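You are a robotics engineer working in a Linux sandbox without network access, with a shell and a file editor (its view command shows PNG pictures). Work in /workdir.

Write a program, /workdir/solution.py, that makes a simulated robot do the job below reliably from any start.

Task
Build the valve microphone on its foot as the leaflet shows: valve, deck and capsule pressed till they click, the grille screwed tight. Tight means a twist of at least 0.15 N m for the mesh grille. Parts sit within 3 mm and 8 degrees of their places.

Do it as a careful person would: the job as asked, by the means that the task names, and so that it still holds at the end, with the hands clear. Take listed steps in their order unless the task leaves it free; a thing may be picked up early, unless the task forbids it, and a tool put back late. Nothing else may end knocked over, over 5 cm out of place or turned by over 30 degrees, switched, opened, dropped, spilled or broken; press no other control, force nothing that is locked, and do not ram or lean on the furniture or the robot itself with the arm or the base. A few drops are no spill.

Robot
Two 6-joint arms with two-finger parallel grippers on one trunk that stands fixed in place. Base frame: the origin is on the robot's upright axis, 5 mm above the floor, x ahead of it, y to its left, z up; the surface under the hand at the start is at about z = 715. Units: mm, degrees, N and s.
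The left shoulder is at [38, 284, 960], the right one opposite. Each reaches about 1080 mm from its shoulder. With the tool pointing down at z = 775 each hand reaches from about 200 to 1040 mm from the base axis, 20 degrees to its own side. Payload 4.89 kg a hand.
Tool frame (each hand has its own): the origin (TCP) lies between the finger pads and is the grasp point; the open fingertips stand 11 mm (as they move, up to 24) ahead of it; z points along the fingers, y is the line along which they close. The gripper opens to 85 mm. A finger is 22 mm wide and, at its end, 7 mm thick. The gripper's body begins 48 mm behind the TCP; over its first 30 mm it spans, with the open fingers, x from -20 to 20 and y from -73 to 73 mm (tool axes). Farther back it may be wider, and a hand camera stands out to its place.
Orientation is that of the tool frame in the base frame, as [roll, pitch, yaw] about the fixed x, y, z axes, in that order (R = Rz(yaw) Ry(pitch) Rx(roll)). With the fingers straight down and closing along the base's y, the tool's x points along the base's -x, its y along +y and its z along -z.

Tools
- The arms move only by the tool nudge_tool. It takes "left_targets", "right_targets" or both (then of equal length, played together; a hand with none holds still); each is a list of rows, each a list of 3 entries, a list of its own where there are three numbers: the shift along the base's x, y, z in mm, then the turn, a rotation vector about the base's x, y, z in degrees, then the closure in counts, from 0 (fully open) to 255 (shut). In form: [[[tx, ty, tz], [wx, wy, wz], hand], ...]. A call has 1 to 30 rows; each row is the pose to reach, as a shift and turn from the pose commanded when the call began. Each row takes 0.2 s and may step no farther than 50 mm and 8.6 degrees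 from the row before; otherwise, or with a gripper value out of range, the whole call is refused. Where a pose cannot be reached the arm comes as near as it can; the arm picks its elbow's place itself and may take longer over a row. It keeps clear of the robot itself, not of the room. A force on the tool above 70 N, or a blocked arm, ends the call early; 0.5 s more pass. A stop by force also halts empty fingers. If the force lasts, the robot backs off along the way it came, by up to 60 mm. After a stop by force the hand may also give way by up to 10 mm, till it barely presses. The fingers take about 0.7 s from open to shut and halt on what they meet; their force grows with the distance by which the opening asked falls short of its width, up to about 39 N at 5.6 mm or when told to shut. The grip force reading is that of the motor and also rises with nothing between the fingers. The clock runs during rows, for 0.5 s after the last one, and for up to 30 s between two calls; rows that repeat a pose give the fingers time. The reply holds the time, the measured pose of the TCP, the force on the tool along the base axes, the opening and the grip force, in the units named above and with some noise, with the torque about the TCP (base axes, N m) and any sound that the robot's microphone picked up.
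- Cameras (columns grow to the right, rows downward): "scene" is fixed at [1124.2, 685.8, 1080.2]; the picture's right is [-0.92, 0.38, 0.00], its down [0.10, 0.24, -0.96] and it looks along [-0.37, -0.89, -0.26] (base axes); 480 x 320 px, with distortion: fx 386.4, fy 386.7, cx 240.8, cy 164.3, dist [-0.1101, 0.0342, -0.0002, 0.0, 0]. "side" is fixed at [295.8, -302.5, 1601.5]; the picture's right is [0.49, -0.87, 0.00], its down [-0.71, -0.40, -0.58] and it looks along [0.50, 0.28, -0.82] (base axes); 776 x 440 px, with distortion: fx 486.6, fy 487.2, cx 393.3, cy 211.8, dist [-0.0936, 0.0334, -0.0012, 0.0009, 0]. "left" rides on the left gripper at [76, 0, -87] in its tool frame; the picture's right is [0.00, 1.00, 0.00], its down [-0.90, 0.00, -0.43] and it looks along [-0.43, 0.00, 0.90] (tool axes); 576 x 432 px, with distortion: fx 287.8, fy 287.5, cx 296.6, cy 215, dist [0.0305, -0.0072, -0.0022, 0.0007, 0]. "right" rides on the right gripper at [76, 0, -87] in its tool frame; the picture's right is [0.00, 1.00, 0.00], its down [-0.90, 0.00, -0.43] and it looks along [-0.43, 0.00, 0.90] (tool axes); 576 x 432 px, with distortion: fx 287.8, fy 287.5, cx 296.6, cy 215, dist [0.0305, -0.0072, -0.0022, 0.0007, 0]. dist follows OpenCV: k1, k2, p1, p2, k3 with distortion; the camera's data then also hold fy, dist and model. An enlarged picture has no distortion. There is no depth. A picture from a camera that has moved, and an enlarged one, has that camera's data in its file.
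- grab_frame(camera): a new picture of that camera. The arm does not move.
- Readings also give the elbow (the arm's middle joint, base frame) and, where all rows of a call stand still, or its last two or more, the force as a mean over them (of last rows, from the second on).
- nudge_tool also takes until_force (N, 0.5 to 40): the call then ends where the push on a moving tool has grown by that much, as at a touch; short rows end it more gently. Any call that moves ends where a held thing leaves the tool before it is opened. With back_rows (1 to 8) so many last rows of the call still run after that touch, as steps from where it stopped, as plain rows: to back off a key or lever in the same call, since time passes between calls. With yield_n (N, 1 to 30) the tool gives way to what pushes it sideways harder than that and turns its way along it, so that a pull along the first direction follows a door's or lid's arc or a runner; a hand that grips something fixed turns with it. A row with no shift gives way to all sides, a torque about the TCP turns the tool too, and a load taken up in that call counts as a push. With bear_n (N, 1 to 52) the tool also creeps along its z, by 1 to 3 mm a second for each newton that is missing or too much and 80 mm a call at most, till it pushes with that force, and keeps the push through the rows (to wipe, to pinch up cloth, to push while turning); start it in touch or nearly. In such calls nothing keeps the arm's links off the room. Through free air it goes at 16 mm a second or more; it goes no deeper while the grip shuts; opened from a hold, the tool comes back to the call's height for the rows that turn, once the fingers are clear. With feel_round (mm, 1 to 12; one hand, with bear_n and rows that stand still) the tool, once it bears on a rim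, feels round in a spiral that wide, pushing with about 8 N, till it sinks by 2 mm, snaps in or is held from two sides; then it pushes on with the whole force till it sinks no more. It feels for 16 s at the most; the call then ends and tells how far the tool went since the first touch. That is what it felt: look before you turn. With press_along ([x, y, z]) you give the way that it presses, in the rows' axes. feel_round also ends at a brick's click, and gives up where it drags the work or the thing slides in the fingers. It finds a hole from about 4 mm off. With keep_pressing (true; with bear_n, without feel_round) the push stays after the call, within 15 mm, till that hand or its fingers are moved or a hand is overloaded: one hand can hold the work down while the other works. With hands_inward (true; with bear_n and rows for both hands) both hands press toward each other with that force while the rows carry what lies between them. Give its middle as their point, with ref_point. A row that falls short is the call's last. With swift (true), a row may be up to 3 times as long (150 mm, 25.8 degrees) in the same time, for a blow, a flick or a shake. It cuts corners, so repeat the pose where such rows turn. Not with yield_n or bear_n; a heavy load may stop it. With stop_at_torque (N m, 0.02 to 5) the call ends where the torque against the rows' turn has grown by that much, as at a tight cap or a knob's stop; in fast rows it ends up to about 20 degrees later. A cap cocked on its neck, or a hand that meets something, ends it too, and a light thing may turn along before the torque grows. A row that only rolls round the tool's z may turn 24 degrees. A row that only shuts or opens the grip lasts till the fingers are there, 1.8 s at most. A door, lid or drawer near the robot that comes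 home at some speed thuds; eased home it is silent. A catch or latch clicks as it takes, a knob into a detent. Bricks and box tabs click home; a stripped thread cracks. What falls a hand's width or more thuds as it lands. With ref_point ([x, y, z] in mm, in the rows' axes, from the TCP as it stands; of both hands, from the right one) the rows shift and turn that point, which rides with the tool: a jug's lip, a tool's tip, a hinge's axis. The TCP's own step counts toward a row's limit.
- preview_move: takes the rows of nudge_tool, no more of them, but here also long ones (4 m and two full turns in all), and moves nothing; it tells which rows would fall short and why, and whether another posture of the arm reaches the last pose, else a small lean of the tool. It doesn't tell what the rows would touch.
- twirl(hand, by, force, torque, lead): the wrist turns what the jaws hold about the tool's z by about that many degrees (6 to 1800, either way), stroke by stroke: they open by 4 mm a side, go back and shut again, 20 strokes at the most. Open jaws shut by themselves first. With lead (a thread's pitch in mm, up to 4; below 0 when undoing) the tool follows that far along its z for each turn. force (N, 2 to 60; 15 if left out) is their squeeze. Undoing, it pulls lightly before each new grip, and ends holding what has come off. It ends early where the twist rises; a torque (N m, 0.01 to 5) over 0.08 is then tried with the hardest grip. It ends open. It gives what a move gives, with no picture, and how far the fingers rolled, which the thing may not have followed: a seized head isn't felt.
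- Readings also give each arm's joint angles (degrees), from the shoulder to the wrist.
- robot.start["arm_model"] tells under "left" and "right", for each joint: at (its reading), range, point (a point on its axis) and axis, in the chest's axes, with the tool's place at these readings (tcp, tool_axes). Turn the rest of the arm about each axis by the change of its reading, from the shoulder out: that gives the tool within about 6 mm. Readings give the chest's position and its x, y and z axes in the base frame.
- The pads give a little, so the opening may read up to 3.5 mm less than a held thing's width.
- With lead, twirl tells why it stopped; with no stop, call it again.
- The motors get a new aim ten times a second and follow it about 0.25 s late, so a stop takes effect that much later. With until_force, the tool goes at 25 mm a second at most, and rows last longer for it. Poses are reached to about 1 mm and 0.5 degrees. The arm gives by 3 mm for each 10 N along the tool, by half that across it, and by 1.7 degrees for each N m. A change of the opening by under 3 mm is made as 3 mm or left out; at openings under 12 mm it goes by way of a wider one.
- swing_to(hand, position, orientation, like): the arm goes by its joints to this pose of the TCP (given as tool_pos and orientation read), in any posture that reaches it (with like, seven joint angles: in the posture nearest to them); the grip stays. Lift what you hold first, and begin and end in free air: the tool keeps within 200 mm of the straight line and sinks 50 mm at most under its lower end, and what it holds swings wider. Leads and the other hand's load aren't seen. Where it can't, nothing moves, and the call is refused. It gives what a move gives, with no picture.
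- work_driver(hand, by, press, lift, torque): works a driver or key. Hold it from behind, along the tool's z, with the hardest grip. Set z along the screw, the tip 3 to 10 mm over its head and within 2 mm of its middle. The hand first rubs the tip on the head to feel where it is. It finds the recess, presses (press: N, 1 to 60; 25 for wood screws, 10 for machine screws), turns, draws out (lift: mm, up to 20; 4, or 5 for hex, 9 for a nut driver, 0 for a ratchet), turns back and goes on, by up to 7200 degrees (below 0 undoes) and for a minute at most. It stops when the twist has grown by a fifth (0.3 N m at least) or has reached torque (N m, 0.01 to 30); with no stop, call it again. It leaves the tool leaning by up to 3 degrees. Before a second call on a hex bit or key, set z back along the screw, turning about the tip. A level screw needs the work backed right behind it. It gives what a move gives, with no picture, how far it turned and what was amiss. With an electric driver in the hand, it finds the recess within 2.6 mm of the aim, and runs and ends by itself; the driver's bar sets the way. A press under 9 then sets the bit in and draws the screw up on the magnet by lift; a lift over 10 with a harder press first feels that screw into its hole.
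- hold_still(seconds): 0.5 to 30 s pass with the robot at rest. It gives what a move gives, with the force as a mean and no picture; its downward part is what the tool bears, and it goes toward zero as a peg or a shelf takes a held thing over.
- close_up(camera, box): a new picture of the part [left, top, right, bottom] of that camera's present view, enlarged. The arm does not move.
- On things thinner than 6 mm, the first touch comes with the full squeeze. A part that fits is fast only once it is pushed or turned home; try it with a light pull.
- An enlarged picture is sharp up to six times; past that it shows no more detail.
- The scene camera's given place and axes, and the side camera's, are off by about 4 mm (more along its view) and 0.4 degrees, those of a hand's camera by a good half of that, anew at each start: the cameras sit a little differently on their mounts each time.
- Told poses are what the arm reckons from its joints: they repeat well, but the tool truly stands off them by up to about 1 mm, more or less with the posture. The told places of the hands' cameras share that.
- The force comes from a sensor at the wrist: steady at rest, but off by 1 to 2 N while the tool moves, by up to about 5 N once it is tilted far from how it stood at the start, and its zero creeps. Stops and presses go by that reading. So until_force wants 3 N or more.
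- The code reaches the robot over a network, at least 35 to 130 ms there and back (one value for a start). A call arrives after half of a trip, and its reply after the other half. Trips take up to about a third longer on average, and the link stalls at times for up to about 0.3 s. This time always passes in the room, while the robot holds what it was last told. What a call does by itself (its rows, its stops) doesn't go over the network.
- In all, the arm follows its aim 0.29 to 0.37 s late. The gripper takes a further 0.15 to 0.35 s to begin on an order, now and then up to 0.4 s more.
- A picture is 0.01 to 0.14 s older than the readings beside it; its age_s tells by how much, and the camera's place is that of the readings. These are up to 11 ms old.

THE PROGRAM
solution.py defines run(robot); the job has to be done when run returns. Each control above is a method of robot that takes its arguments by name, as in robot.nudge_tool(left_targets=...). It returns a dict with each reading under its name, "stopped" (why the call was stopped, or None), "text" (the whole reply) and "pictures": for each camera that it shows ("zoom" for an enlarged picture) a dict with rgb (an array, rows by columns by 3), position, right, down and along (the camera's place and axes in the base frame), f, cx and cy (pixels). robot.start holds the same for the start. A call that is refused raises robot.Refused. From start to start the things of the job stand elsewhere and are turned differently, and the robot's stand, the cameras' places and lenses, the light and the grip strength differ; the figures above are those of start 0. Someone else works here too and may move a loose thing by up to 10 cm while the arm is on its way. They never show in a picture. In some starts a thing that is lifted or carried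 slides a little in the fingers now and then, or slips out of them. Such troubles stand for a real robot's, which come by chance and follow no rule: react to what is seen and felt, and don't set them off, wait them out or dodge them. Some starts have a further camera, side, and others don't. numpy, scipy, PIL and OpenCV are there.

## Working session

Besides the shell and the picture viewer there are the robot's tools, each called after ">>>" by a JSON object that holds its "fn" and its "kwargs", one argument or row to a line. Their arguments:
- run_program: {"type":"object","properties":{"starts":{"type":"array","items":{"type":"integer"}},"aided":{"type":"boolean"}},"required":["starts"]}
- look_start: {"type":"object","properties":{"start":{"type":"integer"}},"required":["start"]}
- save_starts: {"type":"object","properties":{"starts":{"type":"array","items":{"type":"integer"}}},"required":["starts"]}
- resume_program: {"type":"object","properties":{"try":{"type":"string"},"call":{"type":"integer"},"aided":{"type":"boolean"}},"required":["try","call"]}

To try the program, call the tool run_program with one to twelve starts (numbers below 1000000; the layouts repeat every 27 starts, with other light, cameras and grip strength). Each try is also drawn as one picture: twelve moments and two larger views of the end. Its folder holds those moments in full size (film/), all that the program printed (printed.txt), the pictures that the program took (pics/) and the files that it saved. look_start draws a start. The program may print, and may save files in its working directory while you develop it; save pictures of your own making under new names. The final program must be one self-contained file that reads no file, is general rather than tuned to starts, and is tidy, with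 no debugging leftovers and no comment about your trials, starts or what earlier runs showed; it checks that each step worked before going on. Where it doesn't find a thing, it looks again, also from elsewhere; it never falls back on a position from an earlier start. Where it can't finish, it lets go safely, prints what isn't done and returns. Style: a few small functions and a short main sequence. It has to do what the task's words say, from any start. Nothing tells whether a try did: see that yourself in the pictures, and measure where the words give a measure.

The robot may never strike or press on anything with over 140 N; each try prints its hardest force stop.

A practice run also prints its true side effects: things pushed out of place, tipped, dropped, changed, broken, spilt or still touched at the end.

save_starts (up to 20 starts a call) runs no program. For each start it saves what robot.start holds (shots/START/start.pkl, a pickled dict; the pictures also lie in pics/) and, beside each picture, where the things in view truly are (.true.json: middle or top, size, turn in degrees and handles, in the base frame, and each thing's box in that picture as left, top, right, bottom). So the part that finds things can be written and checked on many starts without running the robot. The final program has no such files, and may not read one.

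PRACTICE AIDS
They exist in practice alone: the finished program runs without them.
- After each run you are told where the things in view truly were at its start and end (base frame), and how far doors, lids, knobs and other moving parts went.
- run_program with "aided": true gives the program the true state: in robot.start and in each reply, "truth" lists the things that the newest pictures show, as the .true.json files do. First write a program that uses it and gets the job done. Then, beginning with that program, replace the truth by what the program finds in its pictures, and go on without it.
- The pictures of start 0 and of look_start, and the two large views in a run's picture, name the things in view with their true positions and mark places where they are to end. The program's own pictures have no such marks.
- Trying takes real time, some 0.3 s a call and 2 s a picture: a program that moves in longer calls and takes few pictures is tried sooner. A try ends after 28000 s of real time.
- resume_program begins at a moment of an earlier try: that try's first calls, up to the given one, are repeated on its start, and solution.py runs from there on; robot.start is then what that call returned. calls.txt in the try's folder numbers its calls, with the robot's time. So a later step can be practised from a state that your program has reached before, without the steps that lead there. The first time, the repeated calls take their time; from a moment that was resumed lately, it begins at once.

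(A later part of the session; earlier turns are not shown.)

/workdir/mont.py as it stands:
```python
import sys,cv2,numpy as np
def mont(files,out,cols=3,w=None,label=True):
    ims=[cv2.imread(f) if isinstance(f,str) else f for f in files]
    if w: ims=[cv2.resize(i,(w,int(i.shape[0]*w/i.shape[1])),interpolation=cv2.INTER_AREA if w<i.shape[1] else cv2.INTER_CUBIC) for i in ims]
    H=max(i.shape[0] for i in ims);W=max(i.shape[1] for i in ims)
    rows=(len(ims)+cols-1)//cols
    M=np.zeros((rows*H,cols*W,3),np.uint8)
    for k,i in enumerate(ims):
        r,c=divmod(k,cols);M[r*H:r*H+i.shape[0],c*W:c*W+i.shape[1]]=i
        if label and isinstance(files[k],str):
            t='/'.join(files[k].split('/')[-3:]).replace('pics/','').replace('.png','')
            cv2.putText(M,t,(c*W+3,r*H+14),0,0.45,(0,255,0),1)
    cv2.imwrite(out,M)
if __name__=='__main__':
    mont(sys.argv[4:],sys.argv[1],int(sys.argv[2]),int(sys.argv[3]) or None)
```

```bash
cd /workdir && cat $(ls -d runs/*_start15 | tail -1)/printed.txt | cut -c1-200
```

```text
loaded /workdir/ck/15_305.6.pkl 305.6
[  4.   47.2  59.2 106.5  89.6   3. ]
sg -1.0
   run 48 142.96 [-0.31 -0.66]: t=307.6 z=896.00 F=[-1.6 -0.1  4.2] M=[0.06 0.06 0.03] w=45.6  []
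   run 87 142.85 [-0.36 -0.63]: t=308.7 z=895.90 F=[-1.  -0.1  3.4] M=[0.11 0.05 0.02] w=45.6  []
   run 125 142.85 [-0.28 -0.77]: t=309.7 z=895.90 F=[-3.4  0.2  1.8] M=[0.09 0.1  0.04] w=45.6  []
   run 163 142.75 [-0.37 -0.35]: t=310.8 z=895.80 F=[-2.   0.9  3. ] M=[ 0.06 -0.02  0.04] w=45.6  []
   run 244 141.10 [-0.66 -0.27]: t=319.4 z=894.20 F=[0.2 0.  3.2] M=[0.13 0.19 0.02] w=46.0  []
   run 323 140.90 [-0.27 -0.09]: t=320.8 z=894.00 F=[-0.9  1.7  3.1] M=[0.06 0.06 0.04] w=46.0  []
   run 404 140.79 [0.56 0.06]: t=322.3 z=893.90 F=[-1.7  0.7  2.6] M=[-0.02  0.    0.03] w=46.0  []
   run 484 140.69 [ 0.62 -0.62]: t=323.8 z=893.80 F=[-0.2  0.8  2. ] M=[-0.09  0.1   0.03] w=46.0  []
   run 564 138.84 [-0.21 -0.46]: t=332.3 z=892.00 F=[-0.2 -1.2  2.4] M=[ 0.1  -0.1   0.02] w=46.0  []
   run 644 138.74 [-0.27 -0.02]: t=333.8 z=891.90 F=[-0.3  0.3  2.4] M=[-0.02  0.06  0.02] w=46.0  []
   run 724 138.53 [0.06 0.06]: t=335.7 z=891.70 F=[-2.3  0.9  3.6] M=[-0.2  -0.14  0.05] w=46.0  []
   run 804 138.11 [ 0.3  -0.26]: t=337.1 z=891.30 F=[-0.8  0.4  2. ] M=[0.06 0.   0.01] w=46.0  []
   run 868 136.67 [-0.24 -0.08]: t=345.3 z=889.90 F=[-1.  -1.2  4.9] M=[ 0.12 -0.09  0.04] w=44.8  []
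   run 932 136.67 [-0.18 -0.25]: t=346.9 z=889.90 F=[0.1 0.8 3.4] M=[-0.14  0.06 -0.01] w=44.8  []
   run 996 136.57 [-0.01 -0.16]: t=348.6 z=889.80 F=[ 0.  -1.9  3.4] M=[-0.17 -0.07  0.02] w=44.8  []
   run 1060 136.36 [-0.05 -0.34]: t=350.0 z=889.60 F=[ 0.4 -2.   1.8] M=[-0.15 -0.01  0.03] w=44.8  []
CHECKPOINT tight call 30 t 357.3
   slow 1065 134.81 [ 0.05 -0.1 ]: t=358.8 z=888.10 F=[-2.9 -1.  14.6] M=[-0.17  0.07  0.05] w=46.4  []
   slow 1072 134.70 [ 0.03 -0.01]: t=360.3 z=888.00 F=[-3.4  0.3 16.3] M=[-0.08  0.15  0.06] w=46.4  []
   slow 1078 134.70 [0.13 0.02]: t=361.9 z=888.00 F=[-3.7 -1.4 14.5] M=[-0.12  0.02  0.03] w=46.4  []
   slow 1084 134.91 [ 0.4  -0.17]: t=363.4 z=888.20 F=[-3.8  0.9 16. ] M=[-0.08  0.13  0.04] w=46.4  []
   slow 1090 134.91 [ 0.44 -0.23]: t=364.8 z=888.20 F=[-3.3  0.1 14.1] M=[-0.05  0.12  0.03] w=46.4  []
   slow 1096 134.81 [ 0.49 -0.16]: t=366.5 z=888.10 F=[-3.6 -0.4 15.1] M=[-0.07  0.05  0.  ] w=46.4  []
   slow 1102 134.81 [ 0.44 -0.15]: t=368.0 z=888.10 F=[-2.7 -1.  14.7] M=[-0.1   0.09  0.03] w=46.4  []
   slow 1108 134.81 [ 0.4  -0.05]: t=369.5 z=888.10 F=[-1.7 -1.1 13.4] M=[-0.19  0.02  0.  ] w=46.4  []
   slow 1114 134.71 [ 0.49 -0.09]: t=370.9 z=888.00 F=[-2.7  0.4 13.2] M=[-0.07  0.11  0.03] w=46.4  []
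   slow 1120 134.70 [0.4 0. ]: t=372.4 z=888.00 F=[-1.2 -1.4 12.9] M=[-0.02  0.06  0.01] w=46.4  []
   slow 1125 134.70 [ 0.55 -0.05]: t=373.9 z=888.00 F=[-3.5  0.4 15.5] M=[-0.04  0.12  0.03] w=46.4  []
   slow 1131 134.71 [0.5  0.01]: t=375.4 z=888.00 F=[-3.4  0.2 14. ] M=[-0.06  0.05  0.05] w=46.4  []
   slow 1137 134.60 [0.36 0.  ]: t=376.8 z=887.90 F=[-4.5 -1.1 15.5] M=[-0.05  0.    0.09] w=46.4  []
   slow 1143 134.60 [0.49 0.09]: t=378.3 z=887.90 F=[-3.7 -1.9 13.2] M=[-0.06  0.    0.17] w=46.4  []
   slow 1149 134.50 [0.54 0.14]: t=379.8 z=887.80 F=[-4.9 -0.7 15.8] M=[-0.13 -0.07  0.21] w=46.4  []
   slow 1155 134.50 [0.53 0.08]: t=381.2 z=887.80 F=[-1.5 -2.2 15.4] M=[-0.01 -0.05  0.24] w=46.4  []
   slow 1161 133.47 [0.57 0.31]: t=382.7 z=886.80 F=[-3.7 -0.9 13.7] M=[-0.12  0.03  0.37] w=46.0  []
   slow 1167 131.72 [0.51 0.33]: t=384.2 z=885.10 F=[-3.5 -1.6 13.8] M=[0.03 0.   0.2 ] w=45.6  []
   slow 1173 130.58 [0.86 0.68]: t=385.7 z=884.00 F=[-1.6 -1.2 13.6] M=[-0.18 -0.15  0.46] w=44.8  []
   slow 1178 129.87 [1.69 1.54]: t=387.1 z=883.30 F=[-1.   1.2 14.4] M=[-0.07 -0.26  0.68] w=45.2  []
   slow 1184 129.77 [1.9  1.46]: t=388.6 z=883.20 F=[ 1.   0.6 14.4] M=[-0.19 -0.21  0.71] w=45.2  []
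   slow 1190 129.67 [2.14 1.54]: t=390.1 z=883.10 F=[ 0.7  0.  15. ] M=[-0.09 -0.28  0.72] w=45.2  []
   slow 1196 130.08 [2.83 1.23]: t=391.6 z=883.50 F=[ 0.6  0.9 16.1] M=[-0.22 -0.21  0.74] w=45.2  []
   slow 1202 129.87 [2.5  0.97]: t=393.0 z=883.30 F=[ 2.6 -1.5 13.8] M=[-0.18 -0.24  0.67] w=45.2  []
   slow 1208 129.77 [2.53 1.21]: t=394.5 z=883.20 F=[ 0.1  0.1 16.7] M=[-0.18 -0.09  0.72] w=45.2  []
   slow 1214 129.67 [2.5  1.18]: t=396.0 z=883.10 F=[ 0.9 -1.7 14.6] M=[-0.23 -0.04  0.7 ] w=45.2  []
   slow 1220 129.36 [2.49 1.35]: t=397.5 z=882.80 F=[ 1.1 -1.5 15.4] M=[-0.27 -0.07  0.7 ] w=45.6  []
   slow 1226 129.26 [2.3  1.19]: t=398.9 z=882.70 F=[ 0.8 -1.4 14.9] M=[-0.3  -0.04  0.73] w=45.6  []
   slow 1232 129.17 [2.02 1.47]: t=400.4 z=882.60 F=[ 0.7 -0.1 15.1] M=[-0.22 -0.01  0.71] w=45.6  []
   slow 1238 128.96 [2.27 1.58]: t=401.9 z=882.40 F=[ 1.3  0.3 14.6] M=[-0.26 -0.05  0.7 ] w=45.6  []
   slow 1244 128.85 [1.86 1.36]: t=403.4 z=882.30 F=[ 1.3 -2.2 14.6] M=[-0.2   0.02  0.7 ] w=45.6  []
   slow 1250 128.56 [1.97 1.52]: t=404.9 z=882.00 F=[ 1.2  0.1 15.7] M=[-0.25  0.06  0.72] w=45.6  []
   slow 1256 127.73 [2.02 2.06]: t=406.3 z=881.20 F=[-1.5 -0.1 13.2] M=[-0.21 -0.1   0.5 ] w=46.0  []
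   slow 1262 126.19 [1.61 2.71]: t=407.8 z=879.70 F=[-1.4  0.2 13.5] M=[-0.16  0.    0.43] w=46.4  []
   slow 1269 124.34 [1.91 3.06]: t=409.3 z=877.90 F=[-0.4  1.9 14.2] M=[-0.01  0.16  0.28] w=46.0  []
   slow 1275 123.00 [1.9  3.44]: t=410.8 z=876.60 F=[-1.2  2.5 14.4] M=[-0.05  0.01  0.15] w=45.2  []
   slow 1280 122.89 [2.51 2.86]: t=412.2 z=876.50 F=[ 1.1  0.5 16. ] M=[-0.16 -0.15  0.57] w=44.8  []
   slow 1286 122.59 [2.48 2.83]: t=413.7 z=876.20 F=[ 0.3 -0.5 14.2] M=[-0.11 -0.06  0.69] w=44.8  []
   slow 1292 122.60 [2.7  2.58]: t=415.2 z=876.20 F=[ 0.2  0.  14.6] M=[-0.05 -0.12  0.71] w=44.8  []
   slow 1298 122.60 [2.67 2.67]: t=416.6 z=876.20 F=[ 0.5  0.6 14.9] M=[-0.1  -0.27  0.72] w=44.8  []
   slow 1304 122.62 [3.33 2.98]: t=418.1 z=876.20 F=[ 0.1 -0.3 14.2] M=[ 0.   -0.37  0.7 ] w=44.8  []
   slow 1310 122.94 [4.1  3.03]: t=419.6 z=876.50 F=[ 0.3  1.  14. ] M=[-0.2  -0.37  0.69] w=44.8  []
   slow 1316 123.04 [4.24 2.81]: t=421.1 z=876.60 F=[ 2.9 -0.2 15.8] M=[-0.02 -0.31  0.74] w=44.8  []
   slow 1322 123.14 [4.35 2.55]: t=422.5 z=876.70 F=[ 0.1  1.  15.7] M=[-0.21 -0.39  0.73] w=44.8  []
   slow 1328 123.25 [4.52 2.31]: t=424.0 z=876.80 F=[ 2.8 -1.3 15.4] M=[-0.21 -0.46  0.68] w=44.8  []
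   slow 1333 123.45 [4.49 2.63]: t=425.5 z=877.00 F=[ 2.5  0.7 15.3] M=[-0.22 -0.47  0.72] w=44.8  []
   slow 1340 123.56 [4.45 2.42]: t=427.0 z=877.10 F=[-0.5  1.  16.4] M=[-0.48 -0.38  0.66] w=44.8  []
   slow 1346 123.77 [4.34 2.43]: t=428.5 z=877.30 F=[ 0.3  1.3 15.8] M=[-0.52 -0.32  0.67] w=44.8  []
   slow 1351 123.89 [4.47 2.61]: t=429.9 z=877.40 F=[ 3.4 -1.1 16.2] M=[-0.22 -0.33  0.7 ] w=44.8  []
   slow 1358 124.09 [4.47 2.42]: t=431.4 z=877.60 F=[ 0.4 -0.6 15.3] M=[-0.42 -0.35  0.64] w=44.8  []
```

View /workdir/runs/012_start15/film.png

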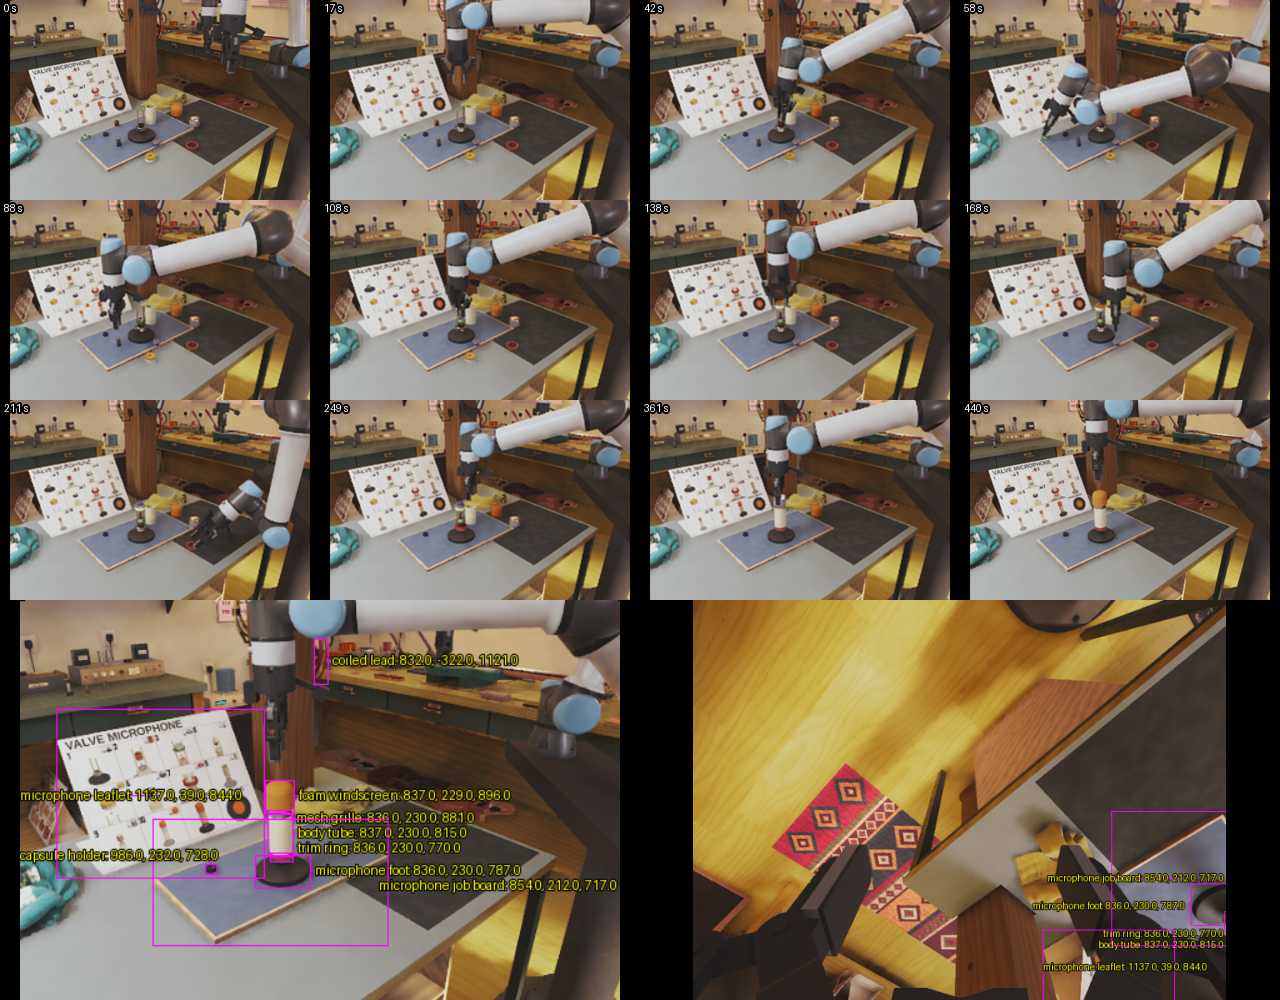

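```bash
cd /workdir && python3 mont.py v/a.png 5 384 $(ls runs/012_start15/dbg/*.jpg | grep -E "ring|tube|grille|foam" | grep -v held | tail -24)
```

```text
(no output)
```

View /workdir/v/a.png

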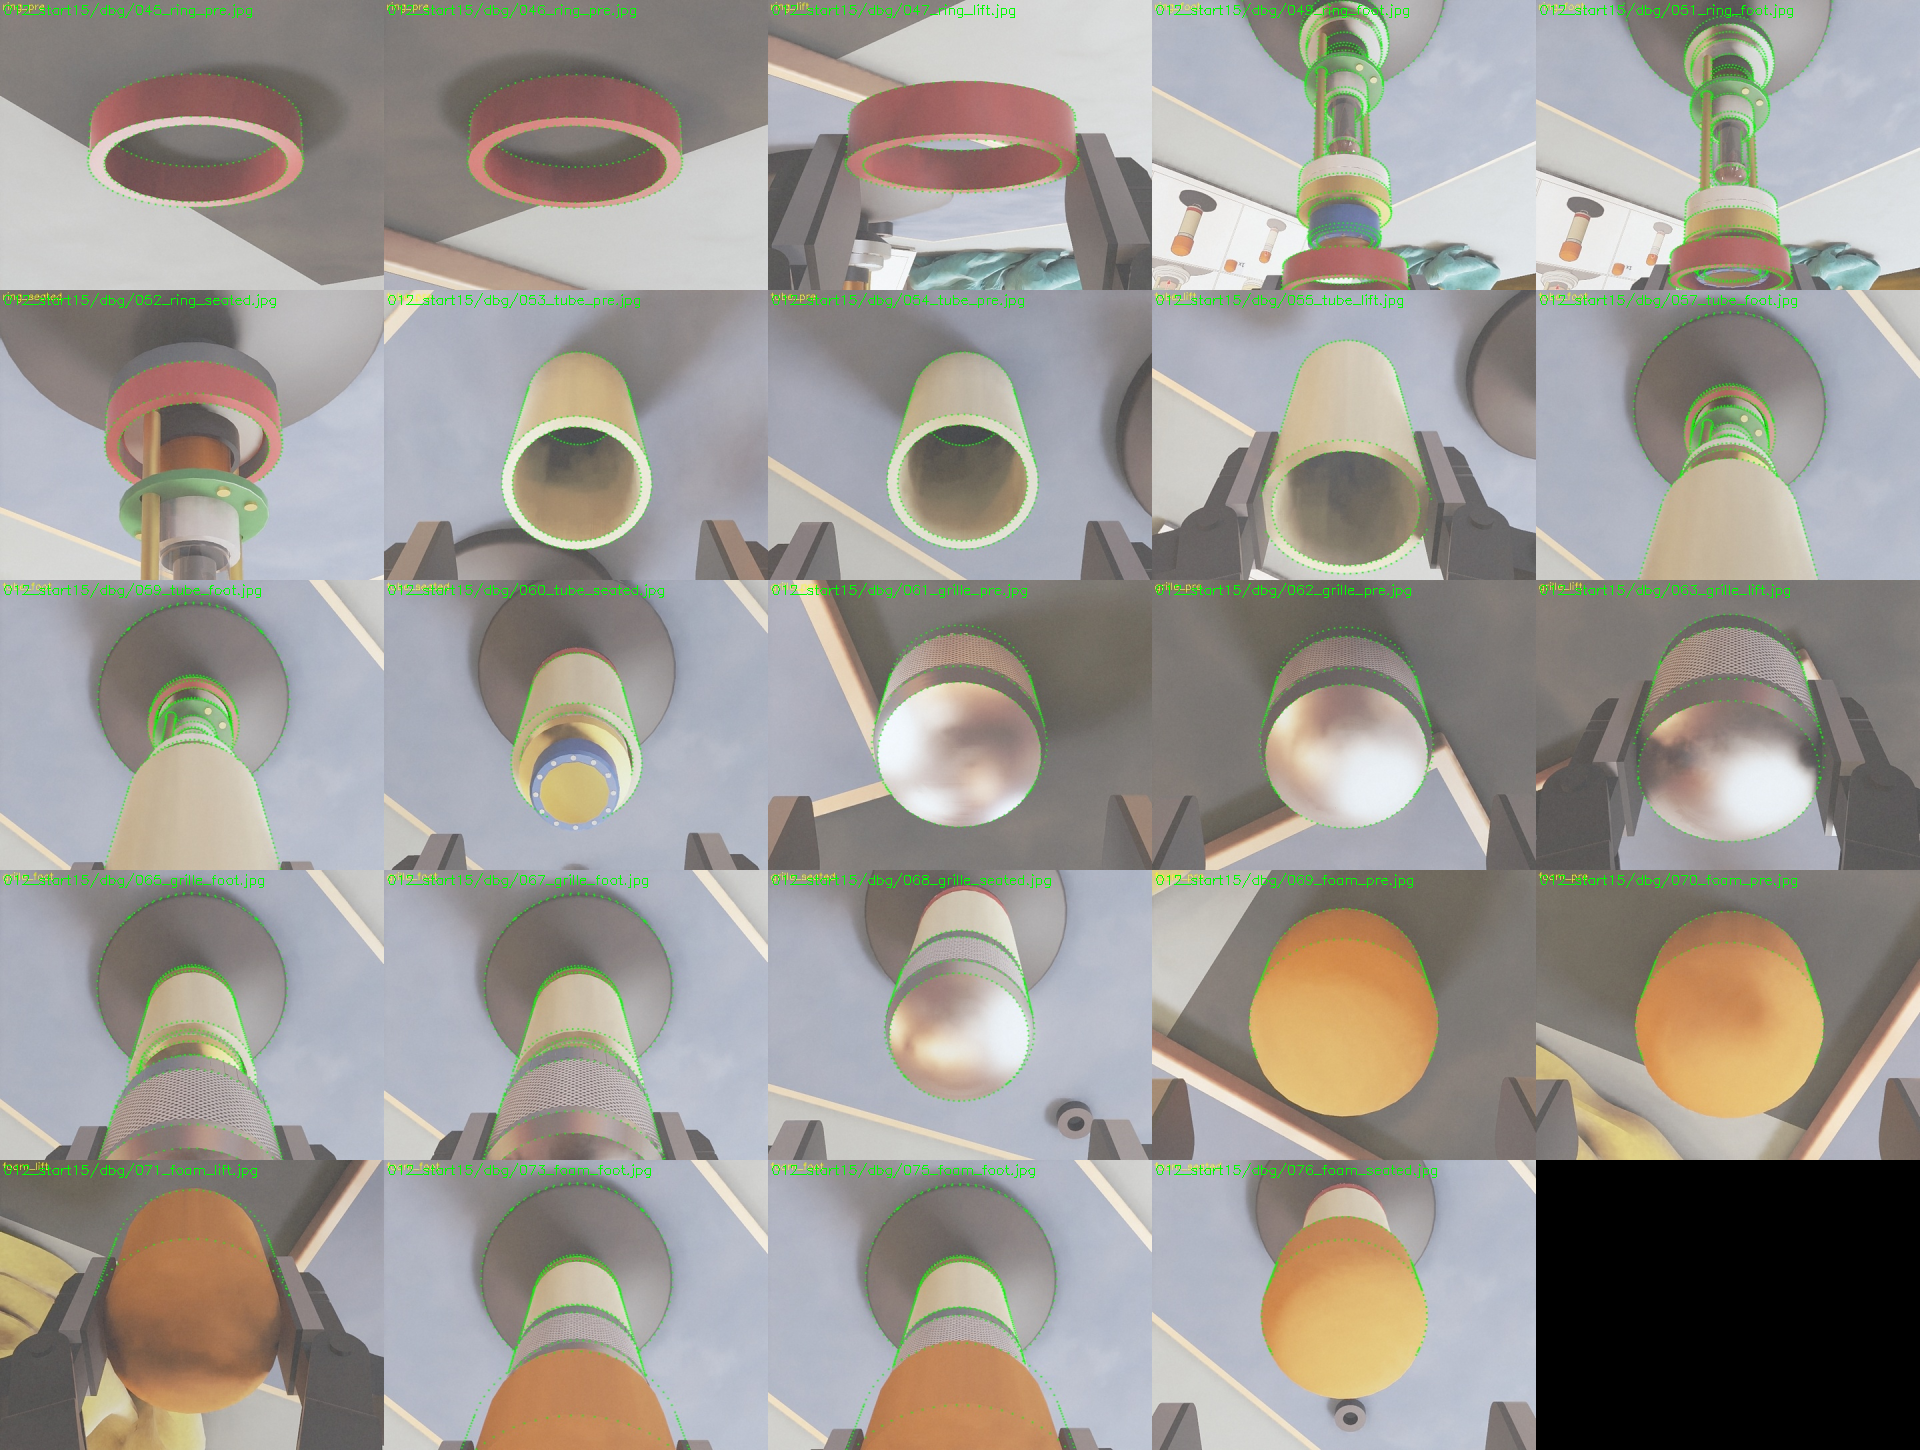

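```bash
cd /workdir && ls -la && wc -l src/*.py && cat src/p1_base.py
```

```text
total 176
drwxr-xr-x 10 agent agent  4096 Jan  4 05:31 .
drwxr-xr-x 22 root  root   4096 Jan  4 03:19 ..
drwxr-xr-x  2 agent agent  4096 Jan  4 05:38 __pycache__
-rw-r--r--  1 agent agent  8011 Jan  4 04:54 cal.pkl
-rw-r--r--  1 agent agent  4716 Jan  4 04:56 cal0.py
-rw-r--r--  1 agent agent   904 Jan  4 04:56 cal1.py
-rw-r--r--  1 agent agent  8093 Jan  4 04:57 cal2.pkl
drwxr-xr-x  2 agent agent  4096 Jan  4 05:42 ck
-rw-r--r--  1 agent agent  2319 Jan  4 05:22 dev.py
-rw-r--r--  1 agent agent  7262 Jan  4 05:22 ex1.py
-rw-r--r--  1 agent agent  1373 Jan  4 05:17 ex2.py
-rw-r--r--  1 agent agent  1478 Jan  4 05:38 ex3.py
-rw-r--r--  1 agent agent  5056 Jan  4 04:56 fit0.py
-rw-r--r--  1 agent agent   985 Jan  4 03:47 kin0.py
-rw-r--r--  1 agent agent   745 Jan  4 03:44 lay.py
-rw-r--r--  1 agent agent  2115 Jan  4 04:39 lib0.py
-rw-r--r--  1 agent agent 28874 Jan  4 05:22 mic.py
-rw-r--r--  1 agent agent   231 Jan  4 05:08 mk.py
-rw-r--r--  1 agent agent   848 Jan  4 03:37 mont.py
-rw-r--r--  1 agent agent  1294 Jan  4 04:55 pad0.py
-rw-r--r--  1 agent agent  2348 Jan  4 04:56 pad1.py
-rw-r--r--  1 agent agent   362 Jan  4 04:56 padd.pkl
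drwxr-xr-x  2 agent agent  4096 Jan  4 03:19 pics
drwxr-xr-x 19 agent agent  4096 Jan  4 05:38 runs
drwxr-xr-x 42 agent agent  4096 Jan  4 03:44 shots
-rw-r--r--  1 agent agent    61 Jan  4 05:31 solution.py
drwxr-xr-x  2 agent agent  4096 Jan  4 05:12 src
drwxr-xr-x  3 agent agent  4096 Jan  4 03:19 start0
-rw-r--r--  1 agent agent  1469 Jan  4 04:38 top.py
drwxr-xr-x  2 agent agent  4096 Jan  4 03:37 v
  182 src/p1_base.py
  133 src/p2_shapes.py
  150 src/p3_fit.py
  113 src/p5_plan.py
  578 total
import functools
import itertools

import cv2
import numpy as np
from numpy.linalg import inv, norm
from scipy.spatial import cKDTree
from scipy.spatial.transform import Rotation


class Trouble(Exception):
    """A step did not work."""


# ---------------------------------------------------------------- poses (4 x 4, mm, degrees)

def frame(position=(0, 0, 0), axes=np.eye(3)):
    pose = np.eye(4)
    pose[:3, :3], pose[:3, 3] = axes, position
    return pose


def shift(x=0, y=0, z=0):
    return frame((x, y, z))


def turn(x=0, y=0, z=0):
    return frame(axes=Rotation.from_rotvec((x, y, z), degrees=True).as_matrix())


def step(six):
    return shift(*six[:3]) @ turn(*six[3:6])


def apply(pose, points):
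    return points @ np.swapaxes(pose[..., :3, :3], -1, -2) + pose[..., None, :3, 3]


def unit(v):
    return v / (norm(v, axis=-1, keepdims=True) + 1e-12)


def difference(start, goal):
    """The shift and the rotation vector, in base axes, that lead from start to goal."""
    rotation = Rotation.from_matrix(goal[:3, :3] @ start[:3, :3].T)
    return goal[:3, 3] - start[:3, 3], rotation.as_rotvec(degrees=True)


def between(start, goal, mm=45, degrees=8):
    """Poses on the straight way to goal, without start."""
    move, rotation = difference(start, goal)
    n = int(np.ceil(max(norm(move) / mm, norm(rotation) / degrees, 1)))
    return [frame(start[:3, 3] + move * k, turn(*rotation * k)[:3, :3] @ start[:3, :3])
            for k in np.arange(1, n + 1) / n]


DOWN = turn(y=180)
UP = np.array([0, 0, 1.0])


# ---------------------------------------------------------------- the arms

SIDES = {'left': 1, 'right': -1}
UPPER_ARM, FOREARM, WRIST_STEP, WRIST_SIDE, HAND_LENGTH = 425, 392, 100, 134, 242
JOINT_RANGE = np.array([[-165, -90, 12, -60, 12, -170], [165, 107, 158, 265, 165, 170]])


def arm_base(side):
    return np.array([60, 420 * side, 960.0])


def arm_plane(heading):
    zero = np.zeros_like(heading)
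    return (np.stack([np.cos(heading), np.sin(heading), zero], -1),
            np.stack([-np.sin(heading), np.cos(heading), zero], -1))


def dot(a, b):
    return (a * b).sum(-1)


def joints_for(side, poses):
    """Joint angles that reach the tool poses, NaN where none do."""
    x, y, z, at = (poses[..., :3, k] for k in range(4))
    wrist = at - HAND_LENGTH * z - arm_base(side)
    with np.errstate(invalid='ignore'):
        heading = (np.arctan2(wrist[..., 1], wrist[..., 0])
                   + side * np.arcsin(WRIST_SIDE / norm(wrist[..., :2], axis=-1)))
        ahead, across = arm_plane(heading)
        link = unit(np.cross(z, across))
        out, up = dot(wrist - WRIST_STEP * link, ahead), (wrist - WRIST_STEP * link)[..., 2]
        elbow = np.arccos((out ** 2 + up ** 2 - UPPER_ARM ** 2 - FOREARM ** 2) / (2 * UPPER_ARM * FOREARM))
        lift = np.arctan2(out, up) - np.arctan2(FOREARM * np.sin(elbow), UPPER_ARM + FOREARM * np.cos(elbow))
        q = np.degrees(np.stack([
            -side * heading, lift, elbow, lift + elbow + np.arctan2(link[..., 2], dot(link, ahead)),
            np.arccos(side * dot(z, across)), np.arctan2(-side * dot(y, link), -dot(x, link))], -1))
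        within = ((q >= JOINT_RANGE[0]) & (q <= JOINT_RANGE[1])).all(-1, keepdims=True)
    return np.where(within, q, np.nan)


def chain(side, joints):
    """The tool poses at these joint angles, and the points along the arm from base to wrist."""
    q = np.radians(np.moveaxis(joints, -1, 0))[..., None]
    ahead, across = arm_plane(-side * q[0, ..., 0])
    inward = -side * across
    base = arm_base(side) + 0 * ahead
    elbow = base + UPPER_ARM * (np.sin(q[1]) * ahead + np.cos(q[1]) * UP)
    end = elbow + FOREARM * (np.sin(q[1] + q[2]) * ahead + np.cos(q[1] + q[2]) * UP)
    link = np.cos(q[3] - q[1] - q[2]) * ahead + np.sin(q[3] - q[1] - q[2]) * UP
    wrist = end + WRIST_STEP * link + WRIST_SIDE * inward
    z = side * np.cos(q[4]) * across + np.sin(q[4]) * np.cross(across, link)
    x = -np.cos(q[5]) * link + side * np.sin(q[5]) * np.cross(z, link)
    poses = np.zeros(z.shape[:-1] + (4, 4))
    poses[..., :3, :] = np.stack([x, np.cross(z, x), z, wrist + HAND_LENGTH * z], -1)
    poses[..., 3, 3] = 1
    points = [base, base + 138 * inward, elbow + 138 * inward, elbow + 7 * inward, end + 7 * inward,
              end + WRIST_SIDE * inward, wrist, wrist + 140 * z]
    return poses, np.stack(points, -2)


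def fingertip(width):
    """How far the fingertips stand ahead of the TCP at this opening."""
    return np.sqrt(57.15 ** 2 - (width / 2 - 4.9) ** 2) - 32.04


def camera_pose(picture):
    axes = np.array([picture[k] for k in ('right', 'down', 'along')], float).T
    return frame(picture['position'], Rotation.from_matrix(axes).as_matrix())


class Arm:
    def __init__(self, robot, name):
        self.robot, self.name, self.side = robot, name, SIDES[name]
        self.closure = 0
        self.read(robot.start)
        self.lens = robot.start['pictures'][name]
        self.eye = self.told_eye = inv(self.pose) @ camera_pose(self.lens)

    def read(self, reply):
        axes = Rotation.from_euler('xyz', reply[self.name + '_orientation'], degrees=True).as_matrix()
        self.pose = frame(reply[self.name + '_tool_pos'], axes)
        self.width = reply[self.name + '_width']
        self.force = np.array(reply[self.name + '_contact_force'])
        self.torque = np.array(reply[self.name + '_wrist_torque'])
        self.joints = np.delete(reply[self.name + '_joint angles'], 2)
        return reply

    def follow(self, poses, **options):
        """Go through the poses, up to the first stop; gives the last reply."""
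        for first in range(0, len(poses), 30):
            rows = [[*(v.tolist() for v in difference(self.pose, pose)), self.closure]
                    for pose in poses[first:first + 30]]
            reply = self.read(self.robot.nudge_tool(**{self.name + '_targets': rows}, **options))
            if reply['stopped']:
                break
        return reply

    def move(self, goal, mm=45, **options):
        return self.follow(between(self.pose, goal, mm), **options)

    def ease(self, goal, **options):
        """Come down on the goal in rows that are short enough to leave no lag, yet not skipped."""
        poses = between(self.pose, shift(z=5) @ goal, 12) if self.pose[2, 3] > goal[2, 3] + 7 else []
        return self.follow(poses + [shift(z=2.4) @ goal, goal], **options)

    def open_to(self, width):
        self.closure = int(np.clip(round((85 - width) * 3), 0, 255))
        return self.follow([self.pose])

    def look(self, point=None, radius=None):
        """An undistorted picture of the whole view, or of so much round a point."""
        height, width = self.lens['rgb'].shape[:2]
        middle, half = np.array([width, height]) / 2, np.array([width, height]) / 2
        if point is not None:
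            seen = apply(inv(self.pose @ self.eye), np.array([point]))[0]
            half = half * np.clip(2 * radius * self.lens['f'] / seen[2] / height, 1 / 6, 1)
            middle = np.clip(seen[:2] / seen[2] * self.lens['f'] + (self.lens['cx'], self.lens['cy']),
                             half, (width, height) - half)
        box = [int(v) for v in (*(middle - half), *(middle + half))]
        picture = self.robot.close_up(camera=self.name, box=box)['pictures']['zoom']
        self.pose = camera_pose(picture) @ inv(self.told_eye)
        return View(picture, self.pose, self.eye)
```

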